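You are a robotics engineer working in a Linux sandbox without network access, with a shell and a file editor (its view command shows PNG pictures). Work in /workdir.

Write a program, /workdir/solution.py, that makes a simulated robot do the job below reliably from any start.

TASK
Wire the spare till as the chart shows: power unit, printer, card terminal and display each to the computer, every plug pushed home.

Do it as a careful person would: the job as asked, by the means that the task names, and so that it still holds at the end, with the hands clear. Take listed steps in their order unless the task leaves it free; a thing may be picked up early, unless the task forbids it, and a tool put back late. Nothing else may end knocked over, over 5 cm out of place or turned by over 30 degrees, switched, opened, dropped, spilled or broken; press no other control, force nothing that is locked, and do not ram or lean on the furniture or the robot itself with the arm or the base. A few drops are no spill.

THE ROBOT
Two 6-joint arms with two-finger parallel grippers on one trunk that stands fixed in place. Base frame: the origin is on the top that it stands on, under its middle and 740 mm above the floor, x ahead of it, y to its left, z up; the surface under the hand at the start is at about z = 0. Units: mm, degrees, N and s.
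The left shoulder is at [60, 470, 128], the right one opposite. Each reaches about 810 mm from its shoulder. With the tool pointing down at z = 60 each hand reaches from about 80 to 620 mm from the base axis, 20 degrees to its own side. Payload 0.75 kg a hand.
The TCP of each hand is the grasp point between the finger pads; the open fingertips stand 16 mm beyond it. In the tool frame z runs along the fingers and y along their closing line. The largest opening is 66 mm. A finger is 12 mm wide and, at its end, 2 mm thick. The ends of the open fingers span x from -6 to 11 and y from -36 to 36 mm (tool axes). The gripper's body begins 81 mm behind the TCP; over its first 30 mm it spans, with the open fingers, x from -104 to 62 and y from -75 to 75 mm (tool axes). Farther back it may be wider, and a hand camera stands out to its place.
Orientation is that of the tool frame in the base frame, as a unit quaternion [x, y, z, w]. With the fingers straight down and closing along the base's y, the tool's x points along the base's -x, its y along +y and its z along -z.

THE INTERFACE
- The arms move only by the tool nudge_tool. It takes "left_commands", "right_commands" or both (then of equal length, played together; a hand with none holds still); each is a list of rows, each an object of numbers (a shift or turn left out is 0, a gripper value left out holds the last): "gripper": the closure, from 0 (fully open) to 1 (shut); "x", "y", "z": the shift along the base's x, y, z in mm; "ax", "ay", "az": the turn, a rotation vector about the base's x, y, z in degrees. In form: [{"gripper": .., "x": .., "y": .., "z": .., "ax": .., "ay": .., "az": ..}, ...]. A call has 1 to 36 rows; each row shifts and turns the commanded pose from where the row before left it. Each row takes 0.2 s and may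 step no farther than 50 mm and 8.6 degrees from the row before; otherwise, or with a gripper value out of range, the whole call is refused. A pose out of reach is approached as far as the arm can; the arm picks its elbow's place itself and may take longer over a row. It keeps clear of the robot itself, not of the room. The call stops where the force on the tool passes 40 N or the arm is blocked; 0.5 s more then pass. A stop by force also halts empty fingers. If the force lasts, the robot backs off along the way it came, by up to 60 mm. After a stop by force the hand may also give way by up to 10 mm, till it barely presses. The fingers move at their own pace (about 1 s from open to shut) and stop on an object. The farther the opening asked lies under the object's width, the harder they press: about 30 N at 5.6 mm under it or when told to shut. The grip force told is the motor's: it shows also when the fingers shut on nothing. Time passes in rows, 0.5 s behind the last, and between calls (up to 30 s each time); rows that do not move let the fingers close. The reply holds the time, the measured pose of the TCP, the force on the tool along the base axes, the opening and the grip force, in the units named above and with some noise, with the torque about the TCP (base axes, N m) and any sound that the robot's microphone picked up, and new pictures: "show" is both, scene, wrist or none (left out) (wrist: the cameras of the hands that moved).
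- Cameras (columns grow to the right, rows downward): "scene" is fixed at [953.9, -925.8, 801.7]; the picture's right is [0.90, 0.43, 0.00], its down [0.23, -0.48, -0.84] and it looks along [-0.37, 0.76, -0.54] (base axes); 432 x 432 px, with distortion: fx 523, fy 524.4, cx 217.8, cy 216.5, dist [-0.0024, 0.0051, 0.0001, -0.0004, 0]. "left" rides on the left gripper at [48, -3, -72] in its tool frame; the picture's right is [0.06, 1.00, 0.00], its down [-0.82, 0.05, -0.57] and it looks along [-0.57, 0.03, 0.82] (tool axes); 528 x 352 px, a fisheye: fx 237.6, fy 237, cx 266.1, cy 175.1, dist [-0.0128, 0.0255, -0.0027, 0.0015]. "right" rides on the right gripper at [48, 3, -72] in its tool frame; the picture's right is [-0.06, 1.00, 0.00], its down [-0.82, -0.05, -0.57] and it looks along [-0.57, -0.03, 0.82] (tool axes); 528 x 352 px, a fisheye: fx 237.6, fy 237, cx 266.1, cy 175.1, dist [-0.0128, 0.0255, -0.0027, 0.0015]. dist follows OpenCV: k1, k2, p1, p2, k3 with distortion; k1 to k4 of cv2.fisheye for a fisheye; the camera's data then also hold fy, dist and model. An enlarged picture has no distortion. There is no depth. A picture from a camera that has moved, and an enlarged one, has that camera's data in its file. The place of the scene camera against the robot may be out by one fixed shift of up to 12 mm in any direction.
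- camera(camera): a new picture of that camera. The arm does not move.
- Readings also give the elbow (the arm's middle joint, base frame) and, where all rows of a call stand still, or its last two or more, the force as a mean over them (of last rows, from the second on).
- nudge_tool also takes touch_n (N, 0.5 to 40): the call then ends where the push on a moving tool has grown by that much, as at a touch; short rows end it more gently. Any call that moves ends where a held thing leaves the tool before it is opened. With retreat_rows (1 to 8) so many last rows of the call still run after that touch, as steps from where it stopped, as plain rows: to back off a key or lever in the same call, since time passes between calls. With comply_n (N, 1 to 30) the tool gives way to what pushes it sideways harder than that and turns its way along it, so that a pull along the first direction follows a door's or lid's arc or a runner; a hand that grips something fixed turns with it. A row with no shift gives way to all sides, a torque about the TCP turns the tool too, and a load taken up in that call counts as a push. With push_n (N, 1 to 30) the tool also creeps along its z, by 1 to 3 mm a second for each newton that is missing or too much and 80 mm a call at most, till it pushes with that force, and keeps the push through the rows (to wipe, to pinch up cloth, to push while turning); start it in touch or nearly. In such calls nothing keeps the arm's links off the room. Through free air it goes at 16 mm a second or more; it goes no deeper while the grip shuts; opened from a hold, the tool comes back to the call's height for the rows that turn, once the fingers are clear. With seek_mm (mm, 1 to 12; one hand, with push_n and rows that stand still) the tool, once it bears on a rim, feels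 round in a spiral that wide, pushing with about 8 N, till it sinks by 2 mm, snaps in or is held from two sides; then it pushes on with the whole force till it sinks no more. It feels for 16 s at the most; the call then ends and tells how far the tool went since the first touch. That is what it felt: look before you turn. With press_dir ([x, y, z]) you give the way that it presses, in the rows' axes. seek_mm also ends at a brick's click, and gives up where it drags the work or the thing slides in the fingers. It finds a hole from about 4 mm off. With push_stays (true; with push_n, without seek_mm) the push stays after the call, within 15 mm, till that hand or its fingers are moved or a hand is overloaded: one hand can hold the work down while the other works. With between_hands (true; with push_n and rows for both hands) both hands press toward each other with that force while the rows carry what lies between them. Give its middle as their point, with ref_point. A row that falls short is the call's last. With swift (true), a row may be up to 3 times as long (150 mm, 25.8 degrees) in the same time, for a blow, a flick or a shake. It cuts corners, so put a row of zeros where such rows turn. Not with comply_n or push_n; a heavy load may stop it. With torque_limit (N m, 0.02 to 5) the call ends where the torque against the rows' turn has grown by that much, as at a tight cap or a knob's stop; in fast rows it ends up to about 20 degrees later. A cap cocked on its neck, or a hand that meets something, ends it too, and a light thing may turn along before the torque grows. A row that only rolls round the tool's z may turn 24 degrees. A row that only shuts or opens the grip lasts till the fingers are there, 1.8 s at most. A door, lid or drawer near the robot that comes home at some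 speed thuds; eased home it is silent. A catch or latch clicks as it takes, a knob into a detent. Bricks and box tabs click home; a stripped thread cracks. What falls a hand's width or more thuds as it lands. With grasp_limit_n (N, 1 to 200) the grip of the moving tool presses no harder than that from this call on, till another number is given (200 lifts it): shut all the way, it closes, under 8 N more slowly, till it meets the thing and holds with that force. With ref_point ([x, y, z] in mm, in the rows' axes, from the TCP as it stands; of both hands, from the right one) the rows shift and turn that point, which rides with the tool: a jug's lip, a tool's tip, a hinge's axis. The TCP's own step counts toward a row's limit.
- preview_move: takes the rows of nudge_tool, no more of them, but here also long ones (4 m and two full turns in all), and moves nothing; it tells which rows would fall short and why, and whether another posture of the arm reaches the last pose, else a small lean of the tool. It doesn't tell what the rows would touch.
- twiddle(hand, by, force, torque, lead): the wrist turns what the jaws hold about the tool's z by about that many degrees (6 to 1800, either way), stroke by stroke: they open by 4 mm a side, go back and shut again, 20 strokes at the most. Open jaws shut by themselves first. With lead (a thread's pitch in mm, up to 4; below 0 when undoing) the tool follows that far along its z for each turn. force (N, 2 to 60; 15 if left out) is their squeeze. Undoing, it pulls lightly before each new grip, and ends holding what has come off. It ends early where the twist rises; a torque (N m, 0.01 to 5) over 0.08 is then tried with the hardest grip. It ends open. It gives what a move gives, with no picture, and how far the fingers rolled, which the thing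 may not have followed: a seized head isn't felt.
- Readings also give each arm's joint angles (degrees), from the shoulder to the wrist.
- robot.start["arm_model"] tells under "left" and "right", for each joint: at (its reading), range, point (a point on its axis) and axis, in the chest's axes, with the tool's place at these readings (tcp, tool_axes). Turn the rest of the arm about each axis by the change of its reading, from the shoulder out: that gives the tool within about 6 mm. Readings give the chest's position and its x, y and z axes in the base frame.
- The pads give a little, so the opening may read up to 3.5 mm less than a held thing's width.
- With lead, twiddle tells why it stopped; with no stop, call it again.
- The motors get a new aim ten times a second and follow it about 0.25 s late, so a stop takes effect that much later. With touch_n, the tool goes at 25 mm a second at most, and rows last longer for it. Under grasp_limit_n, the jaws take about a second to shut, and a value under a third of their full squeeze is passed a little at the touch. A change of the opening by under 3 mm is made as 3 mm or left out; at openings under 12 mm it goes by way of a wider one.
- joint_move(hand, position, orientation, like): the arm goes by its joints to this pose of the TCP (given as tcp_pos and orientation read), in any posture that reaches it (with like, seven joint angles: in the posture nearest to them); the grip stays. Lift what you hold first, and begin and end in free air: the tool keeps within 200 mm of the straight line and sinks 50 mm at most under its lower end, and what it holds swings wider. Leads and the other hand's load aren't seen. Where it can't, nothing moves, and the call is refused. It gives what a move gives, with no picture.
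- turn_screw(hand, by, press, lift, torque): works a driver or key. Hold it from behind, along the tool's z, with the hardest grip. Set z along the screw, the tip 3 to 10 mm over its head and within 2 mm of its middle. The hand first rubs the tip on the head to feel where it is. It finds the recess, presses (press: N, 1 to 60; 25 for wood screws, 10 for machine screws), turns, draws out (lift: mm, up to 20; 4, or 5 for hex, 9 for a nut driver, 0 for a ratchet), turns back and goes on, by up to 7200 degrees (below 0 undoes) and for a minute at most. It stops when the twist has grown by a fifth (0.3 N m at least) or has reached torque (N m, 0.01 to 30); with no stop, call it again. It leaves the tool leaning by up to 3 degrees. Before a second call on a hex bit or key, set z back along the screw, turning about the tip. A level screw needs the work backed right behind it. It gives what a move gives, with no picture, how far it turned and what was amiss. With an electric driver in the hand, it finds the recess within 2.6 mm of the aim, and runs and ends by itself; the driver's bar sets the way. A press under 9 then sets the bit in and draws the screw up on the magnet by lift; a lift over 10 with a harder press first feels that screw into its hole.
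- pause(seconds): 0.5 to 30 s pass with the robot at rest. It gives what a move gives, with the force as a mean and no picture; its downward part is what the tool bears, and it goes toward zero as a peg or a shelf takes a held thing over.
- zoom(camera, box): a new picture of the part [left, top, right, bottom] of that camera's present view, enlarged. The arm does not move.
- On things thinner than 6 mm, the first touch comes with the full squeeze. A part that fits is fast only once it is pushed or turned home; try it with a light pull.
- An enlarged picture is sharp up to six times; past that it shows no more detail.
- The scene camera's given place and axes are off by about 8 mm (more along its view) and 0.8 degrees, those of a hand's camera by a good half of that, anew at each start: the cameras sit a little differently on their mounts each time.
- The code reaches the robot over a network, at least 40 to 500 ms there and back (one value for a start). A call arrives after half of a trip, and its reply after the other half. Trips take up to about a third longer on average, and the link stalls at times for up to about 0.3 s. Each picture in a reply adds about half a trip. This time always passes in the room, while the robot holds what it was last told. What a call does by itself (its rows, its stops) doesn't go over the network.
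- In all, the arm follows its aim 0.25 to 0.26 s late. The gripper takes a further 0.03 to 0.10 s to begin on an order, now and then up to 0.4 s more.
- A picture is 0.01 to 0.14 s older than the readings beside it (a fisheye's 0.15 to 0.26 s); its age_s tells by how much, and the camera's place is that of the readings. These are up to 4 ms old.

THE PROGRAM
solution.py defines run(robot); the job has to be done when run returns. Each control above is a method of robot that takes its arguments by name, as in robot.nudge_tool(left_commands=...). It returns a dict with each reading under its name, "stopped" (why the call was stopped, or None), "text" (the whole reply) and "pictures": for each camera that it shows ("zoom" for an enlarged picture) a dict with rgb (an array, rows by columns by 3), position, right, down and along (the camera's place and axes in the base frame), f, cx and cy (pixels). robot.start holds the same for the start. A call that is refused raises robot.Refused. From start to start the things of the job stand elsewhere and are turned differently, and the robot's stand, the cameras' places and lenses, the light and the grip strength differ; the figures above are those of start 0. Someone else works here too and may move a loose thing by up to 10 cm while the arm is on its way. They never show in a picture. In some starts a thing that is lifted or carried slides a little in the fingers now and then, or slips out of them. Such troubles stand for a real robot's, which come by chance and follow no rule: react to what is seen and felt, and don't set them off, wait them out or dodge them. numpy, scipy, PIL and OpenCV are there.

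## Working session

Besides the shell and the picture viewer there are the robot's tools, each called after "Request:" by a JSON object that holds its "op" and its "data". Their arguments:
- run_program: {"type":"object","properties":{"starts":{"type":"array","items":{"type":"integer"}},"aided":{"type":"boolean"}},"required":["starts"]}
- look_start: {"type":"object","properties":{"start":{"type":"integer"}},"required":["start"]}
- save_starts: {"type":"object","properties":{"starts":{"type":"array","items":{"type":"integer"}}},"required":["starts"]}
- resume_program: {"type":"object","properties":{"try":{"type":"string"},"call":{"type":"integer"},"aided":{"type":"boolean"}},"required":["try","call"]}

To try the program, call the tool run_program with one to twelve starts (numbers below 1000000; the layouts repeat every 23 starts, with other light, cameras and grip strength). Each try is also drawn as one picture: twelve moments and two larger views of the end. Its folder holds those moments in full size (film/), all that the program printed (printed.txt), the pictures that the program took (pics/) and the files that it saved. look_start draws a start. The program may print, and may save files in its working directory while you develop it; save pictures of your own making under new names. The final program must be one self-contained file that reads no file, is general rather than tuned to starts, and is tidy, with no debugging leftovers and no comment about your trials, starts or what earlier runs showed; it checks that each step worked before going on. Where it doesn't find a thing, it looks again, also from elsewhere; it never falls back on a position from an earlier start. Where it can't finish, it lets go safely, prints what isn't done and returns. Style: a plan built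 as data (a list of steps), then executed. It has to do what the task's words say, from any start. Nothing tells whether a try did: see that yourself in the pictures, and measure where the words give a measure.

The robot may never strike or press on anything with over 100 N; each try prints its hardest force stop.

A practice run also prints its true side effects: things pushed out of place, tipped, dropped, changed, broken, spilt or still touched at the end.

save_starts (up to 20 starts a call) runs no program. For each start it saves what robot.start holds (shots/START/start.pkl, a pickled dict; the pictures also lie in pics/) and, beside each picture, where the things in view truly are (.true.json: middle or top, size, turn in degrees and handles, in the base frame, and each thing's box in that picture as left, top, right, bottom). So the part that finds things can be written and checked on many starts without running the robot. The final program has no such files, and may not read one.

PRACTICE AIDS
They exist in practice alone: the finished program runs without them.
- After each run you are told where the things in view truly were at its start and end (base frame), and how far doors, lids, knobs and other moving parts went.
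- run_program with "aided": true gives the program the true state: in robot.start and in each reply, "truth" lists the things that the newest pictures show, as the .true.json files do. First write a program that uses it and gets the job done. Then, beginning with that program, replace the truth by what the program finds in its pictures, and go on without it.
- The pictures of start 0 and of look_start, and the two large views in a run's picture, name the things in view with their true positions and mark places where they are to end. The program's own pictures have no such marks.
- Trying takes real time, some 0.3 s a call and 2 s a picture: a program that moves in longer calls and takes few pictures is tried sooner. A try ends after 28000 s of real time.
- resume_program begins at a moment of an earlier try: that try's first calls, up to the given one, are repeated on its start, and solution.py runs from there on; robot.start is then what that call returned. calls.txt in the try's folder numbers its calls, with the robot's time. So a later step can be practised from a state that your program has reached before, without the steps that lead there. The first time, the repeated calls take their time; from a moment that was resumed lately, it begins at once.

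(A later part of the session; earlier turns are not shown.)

```bash
cd /workdir/dev && wc -l src/*.py && cat src/a_base.py src/b_vision.py
```

```text
  230 src/a_base.py
  384 src/b_vision.py
  236 src/c_rig.py
  179 src/d_bench.py
  331 src/e_grips.py
  555 src/f_job.py
 1915 total
"""Wires the spare till: each coloured lead joins the computer to the device labelled in its colour.

Lengths are in mm and angles in degrees. Poses are 4 x 4 frames. A plug's x points to its tip, a
socket's x into its device, and the z of both is up.
"""
from collections import namedtuple
from contextlib import suppress
from itertools import combinations, cycle, permutations, product

import cv2
import numpy as np
from scipy.ndimage import gaussian_filter, map_coordinates
from scipy.sparse.csgraph import dijkstra
from scipy.spatial import cKDTree
from scipy.spatial.transform import Rotation

# ------------------------------------------------------------------------------ the things of the job

DEVICES = {"red": "power unit", "blue": "printer", "yellow": "card terminal", "green": "display"}
COLOURS = tuple(DEVICES)
HUES = {"red": (0, 27), "blue": (222, 36), "yellow": (52, 24), "green": (125, 44)}

BODY = {colour: np.array([15, 10.5 if colour == "green" else 8, 6.0]) for colour in COLOURS}
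TIP = {"red": (9.6, 2.72, 2.72), "blue": (9, 6, 2.25), "yellow": (13, 5.87, 4), "green": (9, 7, 2.25)}
ROUNDING, RELIEF, CHAMFER, LYING_Z = 1.85, 10.0, 1.65, 6.0
RIM = {"red": (3.7, 3.7), "blue": (7.1, 3.15), "yellow": (6.95, 4.95), "green": (8.1, 3.15)}
LABEL, LABEL_UP, SOCKET_Z, SOCKET_PITCH = (20.1, 6.3), 19.7, 36.0, 52.0
CORD_Z, LEAD_WIDTH = 2.0, 50.0  # a slack lead lies in a U, with its plugs side by side
BEND_BACK, HALF_LEAD = 228.0, 243.0  # from the plugs to the U's bend, straight and along the cord
TABLE_FRONT, TABLE_HALF, ROW_HALF = 245.0, 700.0, 375.0  # from the middle of the computer's face
TAG_Z, TAG_PITCH, CHART_HALF, CHART_TOP = 309.0, 94.0, 215.0, 420.0

# Boxes of a housing: from and to behind its face, half width, height.
HOUSINGS = {
    "computer": [(0, 140, 110, 72)],
    "power unit": [(0, 110, 30, 70)],
    "printer": [(0, 140, 55, 96), (33, 108, 48, 108), (98, 112, 40, 135)],
    "card terminal": [(0, 150, 40, 72)],
    "display": [(0, 75, 50, 70), (46, 74, 67, 138)],
}


class Trouble(Exception):
    """A step did not work."""


# ------------------------------------------------------------------------------------------ geometry

X, Y, Z = range(3)
CORNERS = np.array(list(product((-1.0, 1.0), repeat=3)))


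def shift(x=0.0, y=0.0, z=0.0):
    place = np.stack(np.broadcast_arrays(x, y, z), -1)
    T = np.tile(np.eye(4), place.shape[:-1] + (1, 1))
    T[..., :3, 3] = place
    return T


def turn(axis, angle):
    T = np.tile(np.eye(4), np.shape(angle) + (1, 1))
    i, j = (axis + 1) % 3, (axis + 2) % 3
    T[..., i, i] = T[..., j, j] = np.cos(np.radians(angle))
    T[..., j, i] = np.sin(np.radians(angle))
    T[..., i, j] = -T[..., j, i]
    return T


def flat(x, y, z, yaw):
    return shift(x, y, z) @ turn(Z, yaw)


def frame(rotation, place):
    T = shift(*place)
    T[:3, :3] = rotation.as_matrix()
    return T


def twist(x):
    return frame(Rotation.from_rotvec(np.radians(x[3:6])), x[:3])


def untwist(T):
    return np.r_[T[:3, 3], Rotation.from_matrix(T[:3, :3]).as_rotvec(degrees=True)]


def apply(T, points):
    points = np.asarray(points, float)
    if T.ndim == 2:
        return points @ T[:3, :3].T + T[:3, 3]
    return points @ np.swapaxes(T[..., :3, :3], -1, -2) + T[..., None, :3, 3]


def step_between(A, B):
    """Shift and rotation vector, in the base's axes, that lead from pose A to pose B."""
    return np.r_[B[:3, 3] - A[:3, 3], untwist(B @ inverse(A))[3:]]


def bearing(v):
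    return np.degrees(np.arctan2(v[..., 1], v[..., 0]))


def yaw_of(T):
    return bearing(T[..., 0])


def wrap(angle):
    return (angle + 180) % 360 - 180


def length(v):
    return np.linalg.norm(v, axis=-1)


def unit(v):
    return np.asarray(v, float) / np.maximum(length(v), 1e-12)[..., None]


inverse = np.linalg.inv


def solve(residuals, x, spread, scale=1.0, rounds=2):
    """Robust Gauss-Newton fit of values that are expected within their spread of zero."""
    x, spread = np.array(x, float), np.asarray(spread, float)
    for _ in range(rounds):
        r = residuals(x) / scale
        J = np.stack([(residuals(x + d) / scale - r) * 1e3 for d in np.eye(len(x)) * 1e-3], 1)
        step = np.zeros(len(x))
        for _ in range(4):
            w = 1 / (1 + ((r + J @ step) / 2) ** 2)
            step = -np.linalg.solve(J.T @ (J * w[:, None]) + np.diag(spread ** -2), J.T @ (w * r) + x / spread ** 2)
        x += step
    return x


# ---------------------------------------------------------------------------------------- kinematics

SIDES = {"left": 1, "right": -1}
UPPER_ARM, FOREARM, HAND, KINK = 305.9, 300.0, 199.7, 11.24
JOINT_LOW, JOINT_HIGH = np.array([-175, -104, 2, -175, -105, -175]), np.array([175, 70, 178, 175, 126, 175])
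JOINT_SIGNS = {"left": np.array([-1, 1, 1, -1, 1, -1]), "right": np.ones(6)}
FULL_REACH = 602.5


def shoulder(side):
    return np.array([60.0, 470.0 * SIDES[side], 128.0])


def stretch(side, poses):
    return length(poses[..., :2, 3] - shoulder(side)[:2])


def links(side, joints):
    """Frames of the upper arm, the forearm and the tool."""
    q = np.moveaxis(np.asarray(joints, float), -1, 0)
    upper = shift(*shoulder(side)) @ turn(Z, q[0]) @ turn(Y, q[1] + KINK)
    fore = upper @ shift(z=UPPER_ARM) @ turn(Y, q[2] - KINK)
    return upper, fore, fore @ shift(z=FOREARM) @ turn(Z, q[3]) @ turn(Y, q[4]) @ turn(Z, q[5]) @ shift(z=HAND)


def tool_at(side, joints):
    return links(side, joints)[2]


def wrist_of(side, tool):
    return tool[..., :3, 3] - HAND * tool[..., :3, 2] - shoulder(side)


def joints_for(side, tool):
    """Joint angles for a pose of the tool. Out of reach, the arm stretches towards it."""
    wrist = wrist_of(side, tool)
    span = np.clip(length(wrist), 50, FULL_REACH)
    bend = np.arccos((span ** 2 - UPPER_ARM ** 2 - FOREARM ** 2) / (2 * UPPER_ARM * FOREARM))
    pitch = np.arctan2(length(wrist[..., :2]), wrist[..., 2]) - np.arctan2(
        FOREARM * np.sin(bend), UPPER_ARM + FOREARM * np.cos(bend))
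    waist, pitch, bend = np.degrees([np.arctan2(wrist[..., 1], wrist[..., 0]), pitch, bend])
    M = turn(Y, -pitch - bend) @ turn(Z, -waist) @ tool
    hand = np.degrees([np.arctan2(M[..., 1, 2], M[..., 0, 2]), np.arccos(np.clip(M[..., 2, 2], -1, 1)),
                       np.arctan2(M[..., 2, 1], -M[..., 2, 0])])
    return np.stack([waist, pitch - KINK, bend + KINK, *hand], -1)


def jacobian(side, joints, carried=np.eye(4)):
    """Step of a frame that rides on the tool, for one degree of each joint."""
    here = tool_at(side, joints) @ carried
    return np.stack([100 * step_between(here, T) for T in tool_at(side, joints + np.eye(6) / 100) @ carried], 1)


def pointing_down(heading, lean=0.0):
    """The tool with its camera behind the heading; with a lean, the wrist is ahead of the fingers."""
    return turn(Z, heading) @ turn(Y, 180 + np.asarray(lean))


def lattice(xs, ys, zs):
    return np.array(list(product(xs, ys, zs)), float)


def finger_rings(gap):
    """Corners of cross-sections of both fingers, from the tips up."""
    return np.array([[lattice((-1.5 - 0.364 * up, 8.4 + 0.196 * up + 0.2 * max(up - 35, 0)),
                              (s * (gap / 2 + 0.075 * up), s * (gap / 2 + min(1.7 + 0.447 * up, 26))), [16 - up])
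                      for up in (0, 8, 16, 26, 36, 46, 56, 66, 73)] for s in (-1, 1)])


GRIPPER_HULL = np.concatenate([
    lattice((-19, 19), np.linspace(-76, 76, 7), [-72]), lattice((-35, 35), (-25, 0, 25), (-72, -97)),
    lattice((46, 68), (-13, 13), (-71, -93)), lattice((-60, -79, -98), (-23, 0, 23), [-96]),
    lattice([-109], (-23, 23), [-117]), lattice((-35, 35), (-35, 35), (-150, -200))])
LINK_HULL = lattice((-30, 30), (-68, -23, 23, 68), np.linspace(30, 330, 11))


def clearance(boxes, points):
    """Least distance of the points from upright boxes, each a frame and its half sizes."""
    least = np.full(points.shape[:-2], np.inf)
    for T, half in boxes:
        beyond = np.abs((points - T[:3, 3]) @ T[:3, :3]) - half
        distance = length(np.maximum(beyond, 0)) + np.minimum(beyond.max(-1), 0)
        least = np.minimum(least, distance.min(-1))
    return least


def arm_clearance(boxes, side, joints, gap):
    """Room between an arm and the boxes. The links and the table get some more than the gripper."""
    upper, fore, tool = links(side, joints)
    body = apply(tool, GRIPPER_HULL)
    hand = np.concatenate([body, apply(tool, finger_rings(gap).reshape(-1, 3))], -2)
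    arm = np.concatenate([apply(upper, LINK_HULL), apply(fore, LINK_HULL)], -2)
    return np.min([clearance(boxes, hand), clearance(boxes, arm) - 4, body[..., 2].min(-1) - 15], 0)


# -------------------------------------------------------------------------------------------- vision

def white_gains(rgb):
    pixels = np.asarray(rgb)[::3, ::3].reshape(-1, 3).astype(float)
    top = pixels.max(1)
    pixels = pixels[(top < 252) & (top > 60) & (pixels.min(1) > 0.6 * top)]
    pixels = pixels[pixels.sum(1) >= np.percentile(pixels.sum(1), 60)]
    return (1 / np.median(pixels / pixels.mean(1, keepdims=True), axis=0)).astype(np.float32)


def colourness(img, colour, relative=True):
    hue, saturation, top = cv2.split(cv2.cvtColor(img, cv2.COLOR_RGB2HSV))
    middle, width = HUES[colour]
    return np.clip((width - np.abs(wrap(hue - middle))) / 8, 0, 1) * saturation * top / (top + 30 if relative else 255)


def closing(img, size):
    return cv2.morphologyEx(img, cv2.MORPH_CLOSE, np.ones((size, size)))


def sample(img, uv, outside=np.nan):
    uv = np.asarray(uv, np.float32)
    count = uv.size // 2
    values = cv2.remap(img, np.resize(uv, (count // 1024 + 1, 1024, 2)), None, cv2.INTER_LINEAR,
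                       borderValue=(outside,) * 4)
    return values.reshape(-1, *img.shape[2:])[:count].reshape(uv.shape[:-1] + img.shape[2:])


def camera_pose(picture):
    axes = np.array([picture["right"], picture["down"], picture["along"]], float).T
    return frame(Rotation.from_matrix(axes), picture["position"])


class View:
    """An undistorted picture, its camera's pose, and the pixels that are known to show nothing of use."""

    def __init__(self, picture, gains, pose):
        self.img = np.asarray(picture["rgb"], np.float32) * gains
        self.focal, self.centre = picture["f"], np.array([picture["cx"], picture["cy"]]) - 0.5
        self.pose = pose
        self.hidden = np.zeros(self.img.shape[:2], np.uint8)

    def pixels(self, local):
        return local[..., :2] / np.maximum(local[..., 2:], 1e-3) * self.focal + self.centre

    def project(self, points):
        return self.pixels(apply(inverse(self.pose), points))

    def rays(self, uv):
        xy = (np.asarray(uv, float) - self.centre) / self.focal
        return unit(np.concatenate([xy, np.ones_like(xy[..., :1])], -1)) @ self.pose[:3, :3].T

    def at_height(self, uv, z):
        rays = self.rays(uv)
        return self.pose[:3, 3] + rays * (z - self.pose[2, 3]) / np.minimum(rays[..., 2:], -1e-3)

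    def scale_at(self, points):
        return self.focal / np.maximum(apply(inverse(self.pose), points)[..., 2], 1)

    def cover(self, solids, grow=0):
        """The pixels that convex solids, each given by its corners, cover."""
        mask = np.zeros_like(self.hidden)
        for corners in solids:
            hull = cv2.convexHull(np.clip(self.project(corners), -1e4, 1e4).round().astype(np.int32))
            cv2.fillConvexPoly(mask, hull, 1)
            cv2.polylines(mask, [hull], True, 1, 2 * grow + 1)
        return mask

    def coloured(self, colour):
        return ((colourness(self.img, colour) > 0.24) & (self.hidden == 0)).astype(np.uint8)

    def around(self, point, radius):
        """The part of this view about a point."""
        uv = self.project(point + CORNERS * radius)
        size = np.array(self.img.shape[1::-1])
        u, v = low = np.clip(uv.min(0) - 12, 0, size - 2).astype(int)
        right, bottom = np.clip(uv.max(0) + 12, low + 2, size).astype(int)
        cx, cy = self.centre - low + 0.5
        part = View({"rgb": self.img[v:bottom, u:right], "f": self.focal, "cx": cx, "cy": cy}, 1, self.pose)
        part.hidden = np.ascontiguousarray(self.hidden[v:bottom, u:right])
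        return part


def snap(signal, uv, normal, reach, blur, ridge=False):
    """Moves outline points along their normals to the signal's steepest fall, or to its ridge."""
    step, half = (blur / 4, 12) if ridge else (max(0.5, blur / 2), 4)
    lag = np.arange(-half, half + 1) * step / blur
    kernel = (1 - lag ** 2 if ridge else -lag) * np.exp(-0.5 * lag ** 2)
    kernel = (kernel - kernel.mean()) / kernel.clip(0).sum()
    count = int(np.ceil(reach / step)) + 1 + half
    t = np.arange(-count, count + 1) * step
    profile = sample(signal, uv[:, None] + t[:, None] * normal[:, None])
    response = np.nan_to_num(np.lib.stride_tricks.sliding_window_view(profile, len(kernel), axis=1) @ kernel)
    response = length(response) if response.ndim == 3 else response
    t = t[half:-half]
    k = 1 + np.argmax((response * (1 - 0.4 * (t / t[-1]) ** 2))[:, 1:-1], axis=1)
    a, b, c = (response[np.arange(len(uv)), k + d] for d in (-1, 0, 1))
    offset = t[k] + step * np.clip(0.5 * (c - a) / np.maximum(2 * b - a - c, 1e-9), -1, 1)
    return uv + offset[:, None] * normal, np.where((b >= a) & (b >= c), b, 0)


def fit_outline(view, pose, outline, find, reaches, spread, start=None):
    """Fits a thing's pose to the edges that are found about its outline.

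    Gives the pose and the shares of the visible and of the whole outline that lie on edges.
    """
    x = np.zeros(6) if start is None else untwist(inverse(pose) @ start)
    to_camera = inverse(view.pose) @ pose
    for reach in reaches:
        T = to_camera @ twist(x)
        points, along, outward = outline(inverse(T)[:3, 3])
        uv, ahead, outside = (view.pixels(apply(T, points + d)) for d in (0, 0.1 * along, 0.1 * outward))
        normal = unit(ahead - uv)[:, ::-1] * [1, -1]
        normal *= np.where(np.sum(normal * (outside - uv), 1) < 0, -1, 1)[:, None]
        found, good = find(uv, normal, reach)
        shown = sample(view.hidden, found, 1) == 0
        good &= shown
        if good.sum() < 8:
            return pose, 0.0, 0.0

        def misses(x):
            return np.sum((view.pixels(apply(to_camera @ twist(x), points[good])) - found[good]) * normal[good], 1)

        x = solve(misses, x, spread, max(0.3, reach / 6))
    matched = np.sum(np.abs(misses(x)) < max(0.9, 0.45 * reach))
    return pose @ twist(x), matched / shown.sum(), matched / len(uv)


def edges_of(signal):
    def find(uv, normal, reach):
        found, strength = snap(signal, uv, normal, reach, max(0.8, reach / 8))
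        return found, strength > max(0.04, 0.35 * np.percentile(strength, 75))
    return find


def edge(a, b, outward, count):
    """Points of a straight piece of outline, with its direction and the way out at each."""
    a, b = np.asarray(a, float), np.asarray(b, float)
    t = (np.arange(count)[:, None] + 0.5) / count
    return np.stack([a + t * (b - a), np.tile(unit(b - a), (count, 1)), np.tile(outward, (count, 1))])


def rectangle(half, up, counts):
    w, h = half
    return np.concatenate([piece for s in (-1, 1) for piece in (
        edge([0, 1 - w, up + s * h], [0, w - 1, up + s * h], [0, 0, s], counts[0]),
        edge([0, s * w, up + 0.9 - h], [0, s * w, up + h - 0.9], [0, s, 0], counts[1]))], 1)


def ring(x, radius, count=16):
    a = np.arange(count) * 2 * np.pi / count
    return np.stack([np.full(count, x), radius * np.cos(a), radius * np.sin(a)], 1)


LABEL_OUTLINE = rectangle(LABEL, LABEL_UP, (14, 6))


def rim_outline(colour):
    if colour != "red":
        return rectangle(RIM[colour], 0, (16, 12))
    out = ring(0, 1, 56)
    return np.stack([RIM[colour][0] * out, np.cross([1, 0, 0], out), out])


def plug_solids(colour):
    """Body, strain relief, tip and the start of the cord, each as corners and a rounding."""
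    half, (reach, w, h) = BODY[colour], TIP[colour]
    tip = [ring(half[0] + x, w - less) if colour == "red" else
           lattice([half[0] + x], (less - w, w - less), (less - h, h - less))
           for x, less in ((0, 0), (reach - CHAMFER, 0), (reach, CHAMFER))]
    tail = -half[0] - RELIEF
    return [(CORNERS * (half - ROUNDING), ROUNDING), (np.r_[ring(-half[0], 4.17), ring(tail, 2.93)], 0),
            (np.concatenate(tip), 0), (np.r_[ring(tail, 1.7), ring(tail - 12, 2.2)], 0)]


def plug_outline(colour, eye, parts):
    """The silhouette of a plug's first parts, as seen from the eye."""
    axis = unit(-eye)
    side = unit(np.cross(axis, [0.9, 0.4, 0.01]))

    def seen(points):
        local = (points - eye) @ np.array([side, np.cross(axis, side), axis]).T
        return (length(eye) * local[:, :2] / local[:, 2:]).astype(np.float32)

    hulls = [(corners[cv2.convexHull(seen(corners), returnPoints=False)[:, 0]], rounding)
             for corners, rounding in plug_solids(colour)]
    pieces = []
    for k, (hull, rounding) in enumerate(hulls[:parts]):
        loop = np.r_[hull, hull[:1]]
        run = np.r_[0, np.cumsum(length(np.diff(seen(loop), axis=0)))]
        share, i = np.modf(np.interp(np.arange(0.4, run[-1] - 0.01, 0.8), run, np.arange(len(run))))
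        a, b = loop[i.astype(int)], loop[i.astype(int) + 1]
        outward = unit(np.cross(a - eye, b - eye))
        outward *= np.sign(np.sum(outward * (a - hull.mean(0)), 1, keepdims=True))
        points = a + share[:, None] * (b - a) + rounding * outward
        free = np.ones(len(points), bool)
        for m, (other, grown) in enumerate(hulls):
            tip_behind_body = (k, m) == (0, 2) and eye[0] < BODY[colour][0]
            if m != k and not tip_behind_body:
                polygon = seen(other)
                free &= [cv2.pointPolygonTest(polygon, p, True) < -0.7 - grown for p in seen(points).tolist()]
        pieces.append(np.stack([points, unit(b - a), outward])[:, free])
    return np.concatenate(pieces, 1)


def fit_label(view, colour, pose, spread):
    part = view.around(apply(pose, [0, 0, LABEL_UP]), 26)
    scale = view.scale_at(pose[:3, 3])
    signal = closing(colourness(part.img, colour, False), int(np.clip(2.5 * scale, 2, 15)) | 1)
    reaches = np.maximum(1.5, scale * np.array([4, 2, 1]))
    return fit_outline(part, pose, lambda eye: LABEL_OUTLINE, edges_of(signal), reaches, spread)


def fit_plug(view, colour, pose, spread):
    """Fits a plug's coloured parts, from some millimetres off."""
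    part = view.around(pose[:3, 3], 24)
    reaches = np.maximum(1.5, view.scale_at(pose[:3, 3]) * np.array([5, 3, 1.5, 0.8]))
    return fit_outline(part, pose, lambda eye: plug_outline(colour, eye, 2),
                       edges_of(colourness(part.img, colour, False)), reaches, spread)


def refine_plug(view, colour, pose, spread):
    """Fits a plug with its metal tip, in a picture from close by."""
    scale = max(3.0, view.scale_at(pose[:3, 3]))

    def find(uv, normal, reach):
        found, strength = snap(view.img, uv, normal, reach, 0.2 * scale)
        return found, strength > 18

    return fit_outline(view, pose, lambda eye: plug_outline(colour, eye, 3), find, scale * np.array([1, 0.6, 0.5]),
                       spread, fit_plug(view, colour, pose, spread)[0])


def blobs(mask):
    """Middle, area and direction of each patch in a mask."""
    for contour in cv2.findContours(mask, cv2.RETR_LIST, cv2.CHAIN_APPROX_SIMPLE)[0]:
        m = cv2.moments(cv2.convexHull(contour))
        if m["m00"] >= 40:
            a = 0.5 * np.arctan2(2 * m["mu11"], m["mu20"] - m["mu02"])
            yield np.array([m["m10"], m["m01"]]) / m["m00"], m["m00"], np.array([np.cos(a), np.sin(a)])


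def find_labels(view, colour, yaw=None, spread=(8, 8, 1, .3, .3, 8)):
    """Middles of the labels of a colour on dark, upright faces."""
    labels = []
    for uv, area, direction in blobs(closing(view.coloured(colour), 5)):
        p, q = view.at_height([uv, uv + direction], SOCKET_Z + LABEL_UP)
        if not on_bench(p):
            continue
        inward = np.cross(q - p, [0, 0, 1])
        inward *= np.sign(inward @ (p - view.pose[:3, 3]))
        pose = flat(p[0], p[1], SOCKET_Z, bearing(inward) if yaw is None else yaw)
        expected = cv2.contourArea(cv2.convexHull(view.project(apply(pose, LABEL_OUTLINE[0])).astype(np.float32)))
        if not 0.4 * expected < area < 2 * expected:
            continue
        pose, _, share = fit_label(view, colour, pose, spread)
        surround = sample(view.img, view.project(apply(pose, LABEL_OUTLINE[0] + 3.5 * LABEL_OUTLINE[2])), 0)
        if share > 0.5 and np.median(surround.max(1)) < 150:
            labels.append(apply(pose, [0, 0, LABEL_UP]))
    return labels


def find_tags(view, colour):
    """Middles of the patches of a colour that are as large as the tags on the chart, without their lines."""
    size = int(8 * view.scale_at([200, 0, TAG_Z])) | 1
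    mask = cv2.morphologyEx(closing(view.coloured(colour), size), cv2.MORPH_OPEN, np.ones((size + 2, size + 2)))
    spots = [(view.at_height(uv, TAG_Z), area) for uv, area, _ in blobs(mask)]
    return [p for p, area in spots if on_bench(p) and 300 < area / view.scale_at(p) ** 2 < 2600]


def on_bench(points):
    return (np.abs(points[..., 0] - 320) < 450) & (np.abs(points[..., 1]) < 700)


def find_series(marks, pitch, slack):
    """The frame in which the most marks stand along y at this pitch, in the order of the colours."""
    places = {colour: (i - 1.5) * pitch for i, colour in enumerate(COLOURS)}
    best, best_score = (None, {}), 0
    for first, last in combinations(COLOURS, 2):
        for p, q in product(marks[first], marks[last]):
            along = unit(q - p)
            middle = (p + q - along * (places[first] + places[last])) / 2
            members, score = {}, 0
            for colour in COLOURS:
                misses = [length((m - middle - along * places[colour])[:2]) / slack for m in marks[colour]]
                if misses and min(misses) < 1:
                    members[colour] = marks[colour][np.argmin(misses)]
                    score += 1 - 0.3 * min(misses)
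            if len(members) > 1 and score > best_score:
                best, best_score = (flat(*middle[:2], 0, bearing(along) - 90), members), score
    return best


def find_plugs(view, colour, within):
    """Poses of the plugs of a colour that lie on the table, the clearest first."""
    half = BODY[colour]
    probes = np.array([(x, y, 0, 1.0) for x in (-11, -5.5, 0, 5.5, 10) for y in (2 - half[1], 0, half[1] - 2)]
                      + [(-x, 0, 0, 1.5) for x in (17, 21, 25, 29)] + [(20, 0, 0, -2), (25, 0, 0, -1)]
                      + [(x, s * y, 0, -0.6) for s in (-1, 1)
                         for x, y in ((-24, 8), (-30, 8), (-7, half[1] + 7), (7, half[1] + 7), (22, 6))])
    probes, weights = probes[:, :3], probes[:, 3] / probes[:, 3].clip(0).sum()
    offsets, yaws = lattice(range(-12, 13, 2), range(-12, 13, 2), [0]), np.arange(0, 360, 10)
    mask = closing(view.coloured(colour), 3)
    soft = cv2.GaussianBlur(np.where(view.hidden, np.float32(0.4), mask), (0, 0), 1.2)
    plugs = []
    for _ in range(5):
        v, u = np.nonzero(mask)
        places = view.at_height(np.stack([u, v], 1), half[2])
        thickness = cv2.distanceTransform(mask, cv2.DIST_L2, 5)[v, u] / view.scale_at(places) * within(places)
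        if thickness.max(initial=0) < 4.4:
            break
        middle = places[thickness.argmax()]
        scores = sample(soft, view.project(middle + offsets[:, None, None] + apply(turn(Z, yaws), probes)), 0.4) @ weights
        i, j = np.unravel_index(scores.argmax(), scores.shape)
        doubt = 500 / length(middle - view.pose[:3, 3])
        pose, _, share = fit_plug(view, colour, flat(*middle + offsets[i], yaws[j]), (8, 8, doubt, doubt, doubt, 15))
        score = sample(soft, view.project(apply(pose, probes)), 0.4) @ weights
        if share > 0.3 and score > 0.5:
            plugs.append((share + score, flat(*view.at_height(view.project(pose[:3, 3]), LYING_Z), yaw_of(pose))))
        mask &= 1 - view.cover([apply(pose, CORNERS * half), middle + 4 * CORNERS])
    return [pose for _, pose in sorted(plugs, key=lambda plug: -plug[0])]


def fit_socket(view, colour, pose, search, spread):
    """Fits a socket's bright rim and its label. Gives the pose and the share of them that was found."""
    scale = view.scale_at(pose[:3, 3])
    light = np.log(view.img.min(2) + 25)
    tint = closing(colourness(view.img, colour), int(3.4 * scale) | 1)
    ground = cv2.morphologyEx(cv2.blur(light, (3, 3)), cv2.MORPH_OPEN, np.ones((int(2.2 * scale) | 1,) * 2))
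    ridges = np.clip(cv2.GaussianBlur(light - ground, (0, 0), 0.45 * scale) / 0.3, 0, 1) * (tint < 0.2)
    ridges = np.where(view.hidden, 0.3, ridges).astype(np.float32)
    marked = np.where(view.hidden, 0.5, tint > 0.2).astype(np.float32)
    rim, (label, _, outward) = rim_outline(colour), LABEL_OUTLINE
    steps = np.arange(-search, search + 0.1, 0.6) * scale
    moves = np.stack(np.meshgrid(steps, steps), -1).reshape(-1, 1, 2)
    eye, guesses = view.pose[:3, 3], []
    for nearer in (-search / 2, 0, search / 2):
        T = shift(*nearer * unit(eye - pose[:3, 3])) @ pose
        score = sum(weight * sample(image, view.project(apply(T, points)) + moves, 0.3).mean(1)
                    for weight, image, points in ((1, ridges, rim[0]), (1, marked, label - 1.5 * outward),
                                                  (-1, marked, label + 1.5 * outward)))
        place = eye + view.rays(view.project(T[:3, 3]) + moves[score.argmax(), 0]) * length(T[:3, 3] - eye)
        guesses.append((score.max(), shift(*place - pose[:3, 3]) @ pose))
    count = rim.shape[1]

    def find(uv, normal, reach):
        found, strength = map(np.concatenate, zip(snap(light, uv[:count], normal[:count], reach, 0.45 * scale, True),
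                                                  snap(tint, uv[count:], normal[count:], 1.5 * reach, 0.3 * scale)))
        return found, strength > 0.08

    return fit_outline(view, pose, lambda eye: np.concatenate([rim, LABEL_OUTLINE], 1), find,
                       scale * np.array([1.6, 1, 0.5]), spread, max(guesses, key=lambda guess: guess[0])[1])[:2]


def finger_outline(gap):
    y = gap / 2
    return np.concatenate([piece for s in (-1, 1) for piece in (
        edge([8.81, s * (y + 2.59), 14], [13.52, s * (y + 13.32), -10], [1, 0, 0.5], 12),
        edge([7.42, s * y, 16], [-0.48, s * y, 16], [0, -s, 0], 8),
        edge([-2.21, s * (y + 0.2), 14], [-12.4, s * (y + 3), -14], [0, -s, 0], 10))], 1)


def fit_mount(mount, shots):
    """Where a hand's camera sits, from the fingers' edges in views at several openings."""
    x = np.zeros(6)
    for reach in (40, 25, 12, 6, 3):
        edges = []
        for view, gap in shots:
            points, along, outward = finger_outline(gap)
            uv, ahead, outside = (view.pixels(apply(inverse(mount @ twist(x)), points + d))
                                  for d in (0, 0.1 * along, 0.1 * outward))
            normal = unit(ahead - uv)[:, ::-1] * [1, -1]
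            normal *= np.sign(np.sum(normal * (outside - uv), 1))[:, None]
            found, strength = snap(-np.log(view.img.max(2) + 25), uv, normal, reach, max(1, reach / 10))
            edges.append((view, points, found, normal * (strength > 0.3)[:, None]))

        def misses(x):
            T = inverse(mount @ twist(x))
            return np.concatenate([np.sum((v.pixels(apply(T, p)) - f) * n, 1) for v, p, f, n in edges])

        x = solve(misses, x, (2.2, 2.2, 5.5, .35, .35, .35), max(0.5, reach / 8))
    return mount @ twist(x)
```

```bash
cd /workdir/dev && cat src/c_rig.py src/d_bench.py
```

```text
# --------------------------------------------------------------------------------------------- arms

FULL_GAP = 66.0
STIFFNESS = np.array([72, 400, 300, 50, 130, 12])  # of the joints, in N m a radian
WAIST_TORQUE = 8.5  # N m
LAG_SPREAD = np.array([.1, .5, .2, .15, .15, .1])
AIM_SCATTER = np.array([.45, .45, .45, .05, .05, .05])  # what a call adds to the aim by chance
FINGER_BOX, WIDE_BOX = [146, 20, 386, 260], [116, 10, 416, 290]


class Arm:
    """An arm's readings, its aim, and what has been learnt of its errors."""

    def __init__(self, side, start):
        self.side = side
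        self.offsets = np.zeros(6)  # true less read joint angles
        self.lag = np.array([[-.2, .5, -.3, -.3, -.3, -.2], [.2, 2.1, .7, .3, .3, .2]])  # after rising, after falling
        self.doubt = np.diag(np.r_[LAG_SPREAD, LAG_SPREAD, np.zeros(6)] ** 2)  # covariance of the lags and the aim
        self.read(start)
        self.set_aim(self.reading, 8)
        self.lens = start["pictures"][side]
        self.gains = white_gains(self.lens["rgb"])
        self.mount = inverse(self.pose) @ camera_pose(self.lens)
        self.rest = np.array([45 * SIDES[side], -12, 95, 0, 95, 0.0])

    def set_aim(self, aim, doubt):
        self.aim = aim
        self.doubt[12:], self.doubt[:, 12:] = 0, 0
        self.doubt[12:, 12:] = np.diag((doubt * AIM_SCATTER) ** 2)

    def read(self, reply):
        told = frame(Rotation.from_quat(reply[self.side + "_orientation"]), reply[self.side + "_tcp_pos"])
        joints = np.delete(reply[self.side + "_joint angles"], 2) * JOINT_SIGNS[self.side]
        J = jacobian(self.side, joints)
        self.reading = joints + np.linalg.solve(J.T @ J + 2 * np.eye(6), J.T @ step_between(tool_at(self.side, joints), told))
        self.gap, self.squeeze = reply[self.side + "_grip_width"], reply[self.side + "_finger_force"]
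        self.force = np.array(reply[self.side + "_ft_force"])

    @property
    def joints(self):
        return self.reading + self.offsets

    @property
    def pose(self):
        return tool_at(self.side, self.joints)

    def joint_room(self, joints):
        """Degrees left to the nearest joint limit, or to a wrist that is too straight."""
        read = joints - self.offsets
        return np.minimum(np.minimum(read - JOINT_LOW, JOINT_HIGH - read).min(-1), joints[..., 4] - 15)

    def reach_room(self, tool):
        return FULL_REACH - length(wrist_of(self.side, tool))

    def course(self, start, end, pace):
        """Joint angles, row by row, that swing the fingers round the shoulder from one posture to another."""
        a, b = tool_at(self.side, [start, end])[:, :3, 3] - shoulder(self.side)
        rows = int(np.ceil(max(length(b - a) / pace, np.abs(end - start).max() / min(7.5, pace), 1)))
        t = np.linspace(0, 1, rows + 1)[1:, None]
        joints = start + t * (end - start)
        a, b = (np.array([length(p[:2]), np.arctan2(p[1], p[0]), p[2]]) for p in (a, b))
        radius, angle, z = (a + t * (b - a)).T
        tools = tool_at(self.side, joints)
        tools[:, :3, 3] = shoulder(self.side) + np.stack([radius * np.cos(angle), radius * np.sin(angle), z], 1)
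        return joints + wrap(joints_for(self.side, tools) - joints)

    def aims_for(self, course):
        """Aims that make up for each joint's lag, and the way each joint moves last."""
        here, way, aims = self.reading, np.zeros(6), []
        for goal in course - self.offsets:
            moving = np.abs(goal - here) > 0.04
            way = np.where(moving, np.sign(goal - here), way)
            here = np.where(moving, goal, here)
            aims.append(goal - (self.lag[0] * (1 + way) + self.lag[1] * (1 - way)) / 2)
        return np.array(aims), way

    def learn(self, way, moved):
        """A Kalman filter for the lags and the aim, fed by the joints that slid to rest."""
        change = np.diag((LAG_SPREAD * min(0.05 + np.abs(moved).max() / 40, 1)) ** 2)
        self.doubt[:12, :12] += np.kron([[1, 0.6], [0.6, 1]], change)
        H = np.c_[np.diag(way > 0), np.diag(way < 0), np.linalg.pinv(jacobian(self.side, self.aim))][way != 0]
        surprise = (self.reading - self.aim)[way != 0] - H[:, :12] @ self.lag.ravel()
        gain = self.doubt @ H.T @ inverse(H @ self.doubt @ H.T + 0.05 ** 2 * np.eye(len(H)))
        self.doubt -= gain @ H @ self.doubt
        self.lag += (gain[:12] @ surprise).reshape(2, 6)
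        self.aim = self.aim + np.linalg.pinv(jacobian(self.side, self.aim)) @ gain[12:] @ surprise

    def box_round(self, point, radius):
        """The part of the hand camera's fisheye picture that shows a ball."""
        local = apply(inverse(self.pose @ self.mount), point)
        off_axis = np.arctan2(length(local[:2]), local[2])
        middle = unit(local[:2]) * off_axis * self.lens["f"] + [self.lens["cx"], self.lens["cy"]]
        half = int(np.clip(self.lens["f"] * np.arctan2(radius, length(local)), 45, 140))
        u, v = np.clip(middle, half, np.array(np.shape(self.lens["rgb"])[1::-1]) - half).astype(int).tolist()
        return [u - half, v - half, u + half, v + half]


class Rig:
    """Moves the arms and takes the pictures."""

    def __init__(self, robot):
        self.robot = robot
        self.arms = [Arm(side, robot.start) for side in SIDES]
        self.scene = robot.start["pictures"]["scene"]
        self.scene_pose, self.scene_gains = camera_pose(self.scene), white_gains(self.scene["rgb"])
        self.sounds = ""

    def call(self, control, **arguments):
        reply = getattr(self.robot, control)(**arguments)
        for arm in self.arms:
            arm.read(reply)
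        self.sounds += str(reply.get("heard", ""))
        return reply

    def heard(self, sound):
        return sound in self.sounds

    def fix_aim(self, arm):
        """Rows only shift the aim, and it strays, so it is set outright now and then. Needs free air."""
        aim = arm.reading - arm.lag.mean(0)
        tool = tool_at(arm.side, aim)
        try:
            reply = self.call("joint_move", hand=arm.side, position=tool[:3, 3].tolist(),
                              orientation=Rotation.from_matrix(tool[:3, :3]).as_quat().tolist(),
                              like=np.insert(aim * JOINT_SIGNS[arm.side], 2, 0).tolist())
        except self.robot.Refused:
            return
        arm.set_aim(*((arm.reading, 8) if reply["stopped"] else (aim, 1)))

    def play(self, aims, still=1):
        """Plays equally many joint aims for each arm as rows. Tells why it stopped, if it did."""
        rows = {arm: [] for arm in aims}
        for goals in zip(*aims.values()):
            goals = np.clip(goals, JOINT_LOW + 0.3, JOINT_HIGH - 0.3)
            steps = np.array([step_between(*tool_at(arm.side, [arm.aim, goal])) for arm, goal in zip(aims, goals)])
            parts = int(max(length(steps[:, :3]).max() / 45, length(steps[:, 3:]).max() / 8.2)) + 1
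            for arm, goal in zip(aims, goals):
                tools = tool_at(arm.side, np.linspace(arm.aim, goal, parts + 1))
                rows[arm] += [dict(zip(("x", "y", "z", "ax", "ay", "az"), step_between(A, B).tolist()))
                              for A, B in zip(tools, tools[1:])]
                arm.aim = goal
        rows = {arm.side + "_commands": its + [{"x": 0}] * still for arm, its in rows.items()}
        for first in range(0, max(map(len, rows.values())), 36):
            stopped = self.call("nudge_tool", **{name: its[first:first + 36] for name, its in rows.items()})["stopped"]
            for arm in aims:
                arm.doubt[12:, 12:] += np.diag(AIM_SCATTER ** 2)
            if stopped:
                for arm in aims:
                    arm.set_aim(arm.reading, 8)
                return stopped
        return None

    def follow(self, courses, still=1):
        """Moves arms along courses of true joint angles through free air, and learns their lag."""
        before = {arm: arm.reading for arm in courses}
        planned = {arm: arm.aims_for(np.asarray(course)) for arm, course in courses.items()}
        stopped = self.play({arm: aims for arm, (aims, _) in planned.items()}, still)
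        if stopped:
            raise Trouble(stopped)
        for arm, (_, way) in planned.items():
            moved = arm.reading - before[arm]
            telling = (np.abs(moved) > 0.06) & ((way == 0) | (len(courses[arm]) == 1))
            arm.learn(np.where(telling, np.sign(moved), way), moved)

    def glide(self, arm, tools, pace=10, still=1):
        """Moves through free air to a pose, or through several."""
        stops = [arm.joints, *joints_for(arm.side, tools).reshape(-1, 6)]
        self.follow({arm: np.concatenate([arm.course(a, b, pace) for a, b in zip(stops, stops[1:])])}, still)

    def settle(self, arm, tool, point, tolerance):
        """Brings a frame on the tool within a tolerance along and about its axes, sparing the sticky shoulder."""
        self.glide(arm, tool, 5)
        goal = tool @ point
        weigh = np.kron(np.eye(2), goal[:3, :3].T) / np.array(tolerance)[:, None]
        for _ in range(4):
            miss = weigh @ step_between(arm.pose @ point, goal)
            if np.abs(miss).max() < 1:
                return
            J = weigh @ jacobian(arm.side, arm.joints, point)
            for reluctance in (1e6, 1.0):
                step = np.linalg.solve(J.T @ J + np.diag([0.1, reluctance, 0.1, 0.1, 0.1, 0.1]), J.T @ miss)
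                if np.abs(miss - J @ step).max() < 0.8:
                    break
            self.follow({arm: [arm.joints + step]})

    def press(self, arm, tool, point, force, rows=2):
        """Aims at a pose, and so far beyond that the soft joints exert a force at a frame on the tool.

        The arm counts as blocked when its waist lags too far, so the other joints take over from there.
        """
        joints = joints_for(arm.side, tool)
        levers = np.degrees(jacobian(arm.side, joints, point)[:3].T) / 1000
        excess = levers[0] @ force - np.clip(levers[0] @ force, -WAIST_TORQUE, WAIST_TORQUE)
        if excess:
            sideways = (tool @ point)[:3, Y]
            force = force - sideways * np.clip(excess / (levers[0] @ sideways), -12, 12)
        aim = arm.aims_for(joints[None])[0][0] + np.degrees(levers @ force / STIFFNESS)
        return self.play({arm: np.linspace(arm.aim, aim, rows + 1)[1:]}, 0)

    def open(self, arms, gap):
        closure = float(np.clip(1 - gap / FULL_GAP, 0, 1))
        self.call("nudge_tool", **{arm.side + "_commands": [{"gripper": closure}] for arm in arms})

    def hand_view(self, arm, box):
        view = View(self.robot.zoom(camera=arm.side, box=box)["pictures"]["zoom"], arm.gains, arm.pose @ arm.mount)
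        rings = apply(arm.pose, finger_rings(arm.gap))
        view.hidden = view.cover([np.r_[a, b] for finger in rings for a, b in zip(finger, finger[1:])], 2)
        return view

    def in_scene(self, points):
        local = apply(inverse(self.scene_pose), points)
        return (np.abs(local[..., :2]) * self.scene["f"] < local[..., 2:] * (len(self.scene["rgb"]) / 2 - 6)).all(-1)

    def scene_view(self, zone):
        """The scene camera's view of a convex zone, put together from enlarged pictures."""
        rows, columns = np.shape(self.scene["rgb"])[:2]
        whole = View({"rgb": np.zeros((4 * rows, 4 * columns, 3)), **{k: 4 * self.scene[k] for k in ("f", "cx", "cy")}},
                     1, self.scene_pose)
        wanted = whole.cover([zone])[::4, ::4]
        whole.hidden[:] = 1
        for i, j in product(range(4), repeat=2):
            box = [j * columns // 4, i * rows // 4, (j + 1) * columns // 4, (i + 1) * rows // 4]
            if wanted[box[1]:box[3], box[0]:box[2]].mean() < 0.01:
                continue
            tile = View(self.robot.zoom(camera="scene", box=box)["pictures"]["zoom"], self.scene_gains, whole.pose)
            ratio = tile.focal / whole.focal
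            corners = (np.array([[0, 0], tile.img.shape[1::-1]]) - tile.centre) / ratio + whole.centre
            (left, top), (right, bottom) = np.clip(corners + [[0], [1.5]], 0, [4 * columns, 4 * rows]).astype(int)
            uv = np.stack(np.meshgrid(range(left, right), range(top, bottom)), -1)
            whole.img[top:bottom, left:right] = cv2.remap(
                tile.img, ((uv - whole.centre) * ratio + tile.centre).astype(np.float32), None, cv2.INTER_LINEAR,
                borderMode=cv2.BORDER_REPLICATE)
            whole.hidden[top:bottom, left:right] = 0
        return whole


# -------------------------------------------------------------------------------------------- bench

HAND_SIGHT = 340.0  # how far off a hand's camera still places things well

Socket = namedtuple("Socket", "colour device")
Sighting = namedtuple("Sighting", "arm reading local mark")  # a mark is a socket, or a ray of the scene camera


class Bench:
    """Where things are. The row's x points out of the devices' faces and its y runs along them."""

    def __init__(self, rig):
        self.rig = rig
        self.row = self.first_row = self.chart = None
        self.along = {Socket(colour, "computer"): (i - 1.5) * SOCKET_PITCH for i, colour in enumerate(COLOURS)}
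        self.sightings, self.errors = [], np.zeros(21)
        self.filled = set()
        self.plugs, self.cords, self.laid = [], {}, {}

    def local(self, points):
        return apply(inverse(self.row), points)

    def sockets(self, colour):
        """A lead's sockets, first that of the plug which lies on the left when both point at the row."""
        sockets = [Socket(colour, "computer"), Socket(colour, DEVICES[colour])]
        if sockets[1] not in self.along:
            raise Trouble(f"the {DEVICES[colour]} has not been found")
        return sorted(sockets, key=self.along.get)

    def loose(self, colour):
        return 2 - sum(socket.colour == colour for socket in self.filled)

    def socket_pose(self, socket):
        return self.row @ flat(0, self.along[socket], SOCKET_Z, 180)

    def seated_pose(self, socket):
        return self.socket_pose(socket) @ shift(-BODY[socket.colour][0])

    def on_table(self, points):
        x, y, _ = np.moveaxis(self.local(points), -1, 0)
        return (x > np.where(np.abs(y) > ROW_HALF, -130, -12)) & (x < TABLE_FRONT + 40) & (np.abs(y) < TABLE_HALF)

    def housings(self):
        places = {"computer": 0.0, **{s.device: y for s, y in self.along.items() if s.device != "computer"}}
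        boxes = [(y, box) for device, y in places.items() for box in HOUSINGS[device]]
        if len(places) < len(HOUSINGS):
            boxes.append((0.0, (0, 150, 420, 138)))
        return [(self.row @ shift(-(near + far) / 2, y), np.array([(far - near) / 2, half, top]))
                for y, (near, far, half, top) in boxes]

    def obstacles(self):
        boxes = self.housings() + [(shift(), np.array([42, 42, 60])), (shift(), np.array([25, 25, 900]))]
        boxes += [(self.seated_pose(s) @ shift(-5), BODY[s.colour] + [5, 0, 0]) for s in self.filled]
        if self.chart is not None:
            boxes.append((self.chart, np.array([8, CHART_HALF, CHART_TOP])))
        return boxes

    def note(self, arm, view, point, mark):
        reading = None if arm is None else arm.reading
        self.sightings.append(Sighting(arm, reading, apply(inverse(view.pose), point), mark))
        if isinstance(mark, Socket):
            self.along.setdefault(mark, self.local(point)[1])

    def note_labels(self, arm, view):
        """Takes the labels on the row's line for those of the computer or of their colour's device."""
        for colour in COLOURS:
            if arm is None:
                points, slack = find_labels(view, colour, yaw_of(self.row) + 180, (8, 8, 1, .3, .3, 2)), 20
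            else:
                points, slack = find_labels(view, colour, yaw_of(self.row) + 180, (8, 8, 8, 3, 3, 3)), 60
                points = [point for point in points if length(point - view.pose[:3, 3]) < HAND_SIGHT]
            x, y, _ = self.local(np.reshape(points, (-1, 3))).T
            for socket in (Socket(colour, "computer"), Socket(colour, DEVICES[colour])):
                if socket in self.along:
                    misses = np.hypot(x, y - self.along[socket])
                else:
                    misses = np.where((np.abs(y) > 145) & (np.abs(y) < ROW_HALF), np.abs(x), np.inf)
                if misses.min(initial=np.inf) < slack:
                    self.note(arm, view, points[misses.argmin()], socket)
        self.calibrate()

    def scene_ray(self, point):
        return unit(apply(inverse(self.rig.scene_pose), point))

    def calibrate(self):
        """Fits the scene camera's error, both arms' joint offsets and the row to all sightings."""
        if not self.sightings:
            return
        told, arms = camera_pose(self.rig.scene), self.rig.arms
        loose = [socket for socket in self.along if socket.device != "computer"]
        local = np.array([s.local for s in self.sightings])
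        sight, distance = unit(local), length(local)

        def unpack(x):
            return (told @ twist(x[:6]), x[6:18].reshape(2, 6), self.first_row @ flat(x[18], x[19], 0, x[20]),
                    {**self.along, **dict(zip(loose, x[21:]))})

        def misses(x):
            scene, offsets, row, along = unpack(x)
            cameras, marks = np.tile(scene, (len(local), 1, 1)), []
            for arm, its in zip(arms, offsets):
                own = [i for i, s in enumerate(self.sightings) if s.arm is arm]
                readings = np.reshape([self.sightings[i].reading for i in own], (-1, 6))
                cameras[own] = tool_at(arm.side, readings + its) @ arm.mount
            for s in self.sightings:
                if isinstance(s.mark, Socket):
                    marks.append(apply(row, [0, along[s.mark], SOCKET_Z + LABEL_UP]))
                else:
                    ray = scene[:3, :3] @ s.mark
                    marks.append(scene[:3, 3] + ray * (LYING_Z - scene[2, 3]) / ray[2])
            miss = apply(inverse(cameras), np.array(marks)[:, None])[:, 0] - local
            farther = np.sum(miss * sight, 1)
            return np.r_[(miss - farther[:, None] * sight).ravel(), farther / (1.2 + (distance / 110) ** 2)]

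        x = np.r_[self.errors, [self.along[socket] for socket in loose]]
        spread = [12, 12, 18, .6, .6, .6] + 2 * [.85, .45, .55, 2.3, 1.1, 2.5] + [40, 40, 5] + len(loose) * [1e4]
        for scale in (8, 3, 1.2):
            x = solve(misses, x, spread, scale, 1)
        self.errors = x[:21]
        self.rig.scene_pose, (arms[0].offsets, arms[1].offsets), self.row, self.along = unpack(x)

    def hide_devices(self, view, grow):
        solids = [apply(T, np.maximum(CORNERS * half, [-1e3, -1e3, 0])) for T, half in self.housings()]
        view.hidden |= view.cover([corners - 8 * self.row[:3, 0] for corners in solids])
        solids = [apply(self.socket_pose(socket), LABEL_OUTLINE[0]) for socket in self.along]
        solids += [apply(self.seated_pose(s) @ shift(-5), CORNERS * (BODY[s.colour] + [5, 0, 0])) for s in self.filled]
        view.hidden |= view.cover(solids, grow)

    def table_view(self):
        return self.rig.scene_view(apply(self.row, lattice((-20, TABLE_FRONT + 25), (-560, 560), (0, 40))))

    def forget_leads(self):
        self.plugs, self.cords = [], {colour: np.zeros((0, 3)) for colour in COLOURS}

    def cord_points(self, view, colour, within):
        """What a view shows of a lead. One that is plugged in sags from its sockets to the table."""
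        uv = np.argwhere(view.coloured(colour))[:, ::-1]
        points = view.at_height(uv, CORD_Z)
        for _ in range(0 if self.loose(colour) else 4):
            points = view.at_height(uv, np.interp(self.local(points)[:, :1], (45, 170), (SOCKET_Z, CORD_Z)))
        return 2 * np.unique((points[within(points)] / 2).round(), axis=0)

    def note_leads(self, view, colour, sight):
        """Adds the cords that a view shows, and the loose plugs of one colour."""
        def within(points):
            return self.on_table(points) & (length(points - view.pose[:3, 3]) < sight)

        self.hide_devices(view, 5)
        for each in COLOURS:
            self.cords[each] = np.r_[self.cords[each], self.cord_points(view, each, within)]
        self.plugs += [plug for plug in find_plugs(view, colour, within)
                       if all(length(plug[:3, 3] - known[:3, 3]) > 22 for known in self.plugs)]
        del self.plugs[self.loose(colour):]

    def clutter(self, colour):
        """A tree of the points where other leads lie, and of where cords come out of sockets."""
        points = [self.laid.get(each, cord) if len(cord) < 200 else cord for each, cord in self.cords.items() if each != colour]
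        points += [apply(self.socket_pose(socket), lattice(range(-90, 0, 5), [0], [0])) for socket in self.filled]
        return cKDTree(np.concatenate(points)[:, :2])

    def bend(self, colour):
        """The frame at the middle of a loose lead, with its x towards the plugs, if that has been seen."""
        cord = self.cords[colour]
        if not self.plugs:
            return None
        points = np.r_[[plug[:3, 3] for plug in self.plugs], 4 * np.unique((cord / 4).round(), axis=0)]
        tree = cKDTree(points[:, :2])
        run = dijkstra(tree.sparse_distance_matrix(tree, 26).tocsr(), indices=range(len(self.plugs)), min_only=True)
        off = np.abs(run - HALF_LEAD)
        if off.min() > 20:
            return None
        middle = points[off.argmin()]
        return flat(*middle[:2], 0, bearing(cord[length(cord - middle) < 90].mean(0) - middle))

    def shows_plug(self, view, socket):
        top = apply(self.seated_pose(socket), lattice(range(-10, 11, 5), (-4, 0, 4), [LYING_Z]))
        return sample(view.coloured(socket.colour), view.project(top), 0).mean() > 0.3
```

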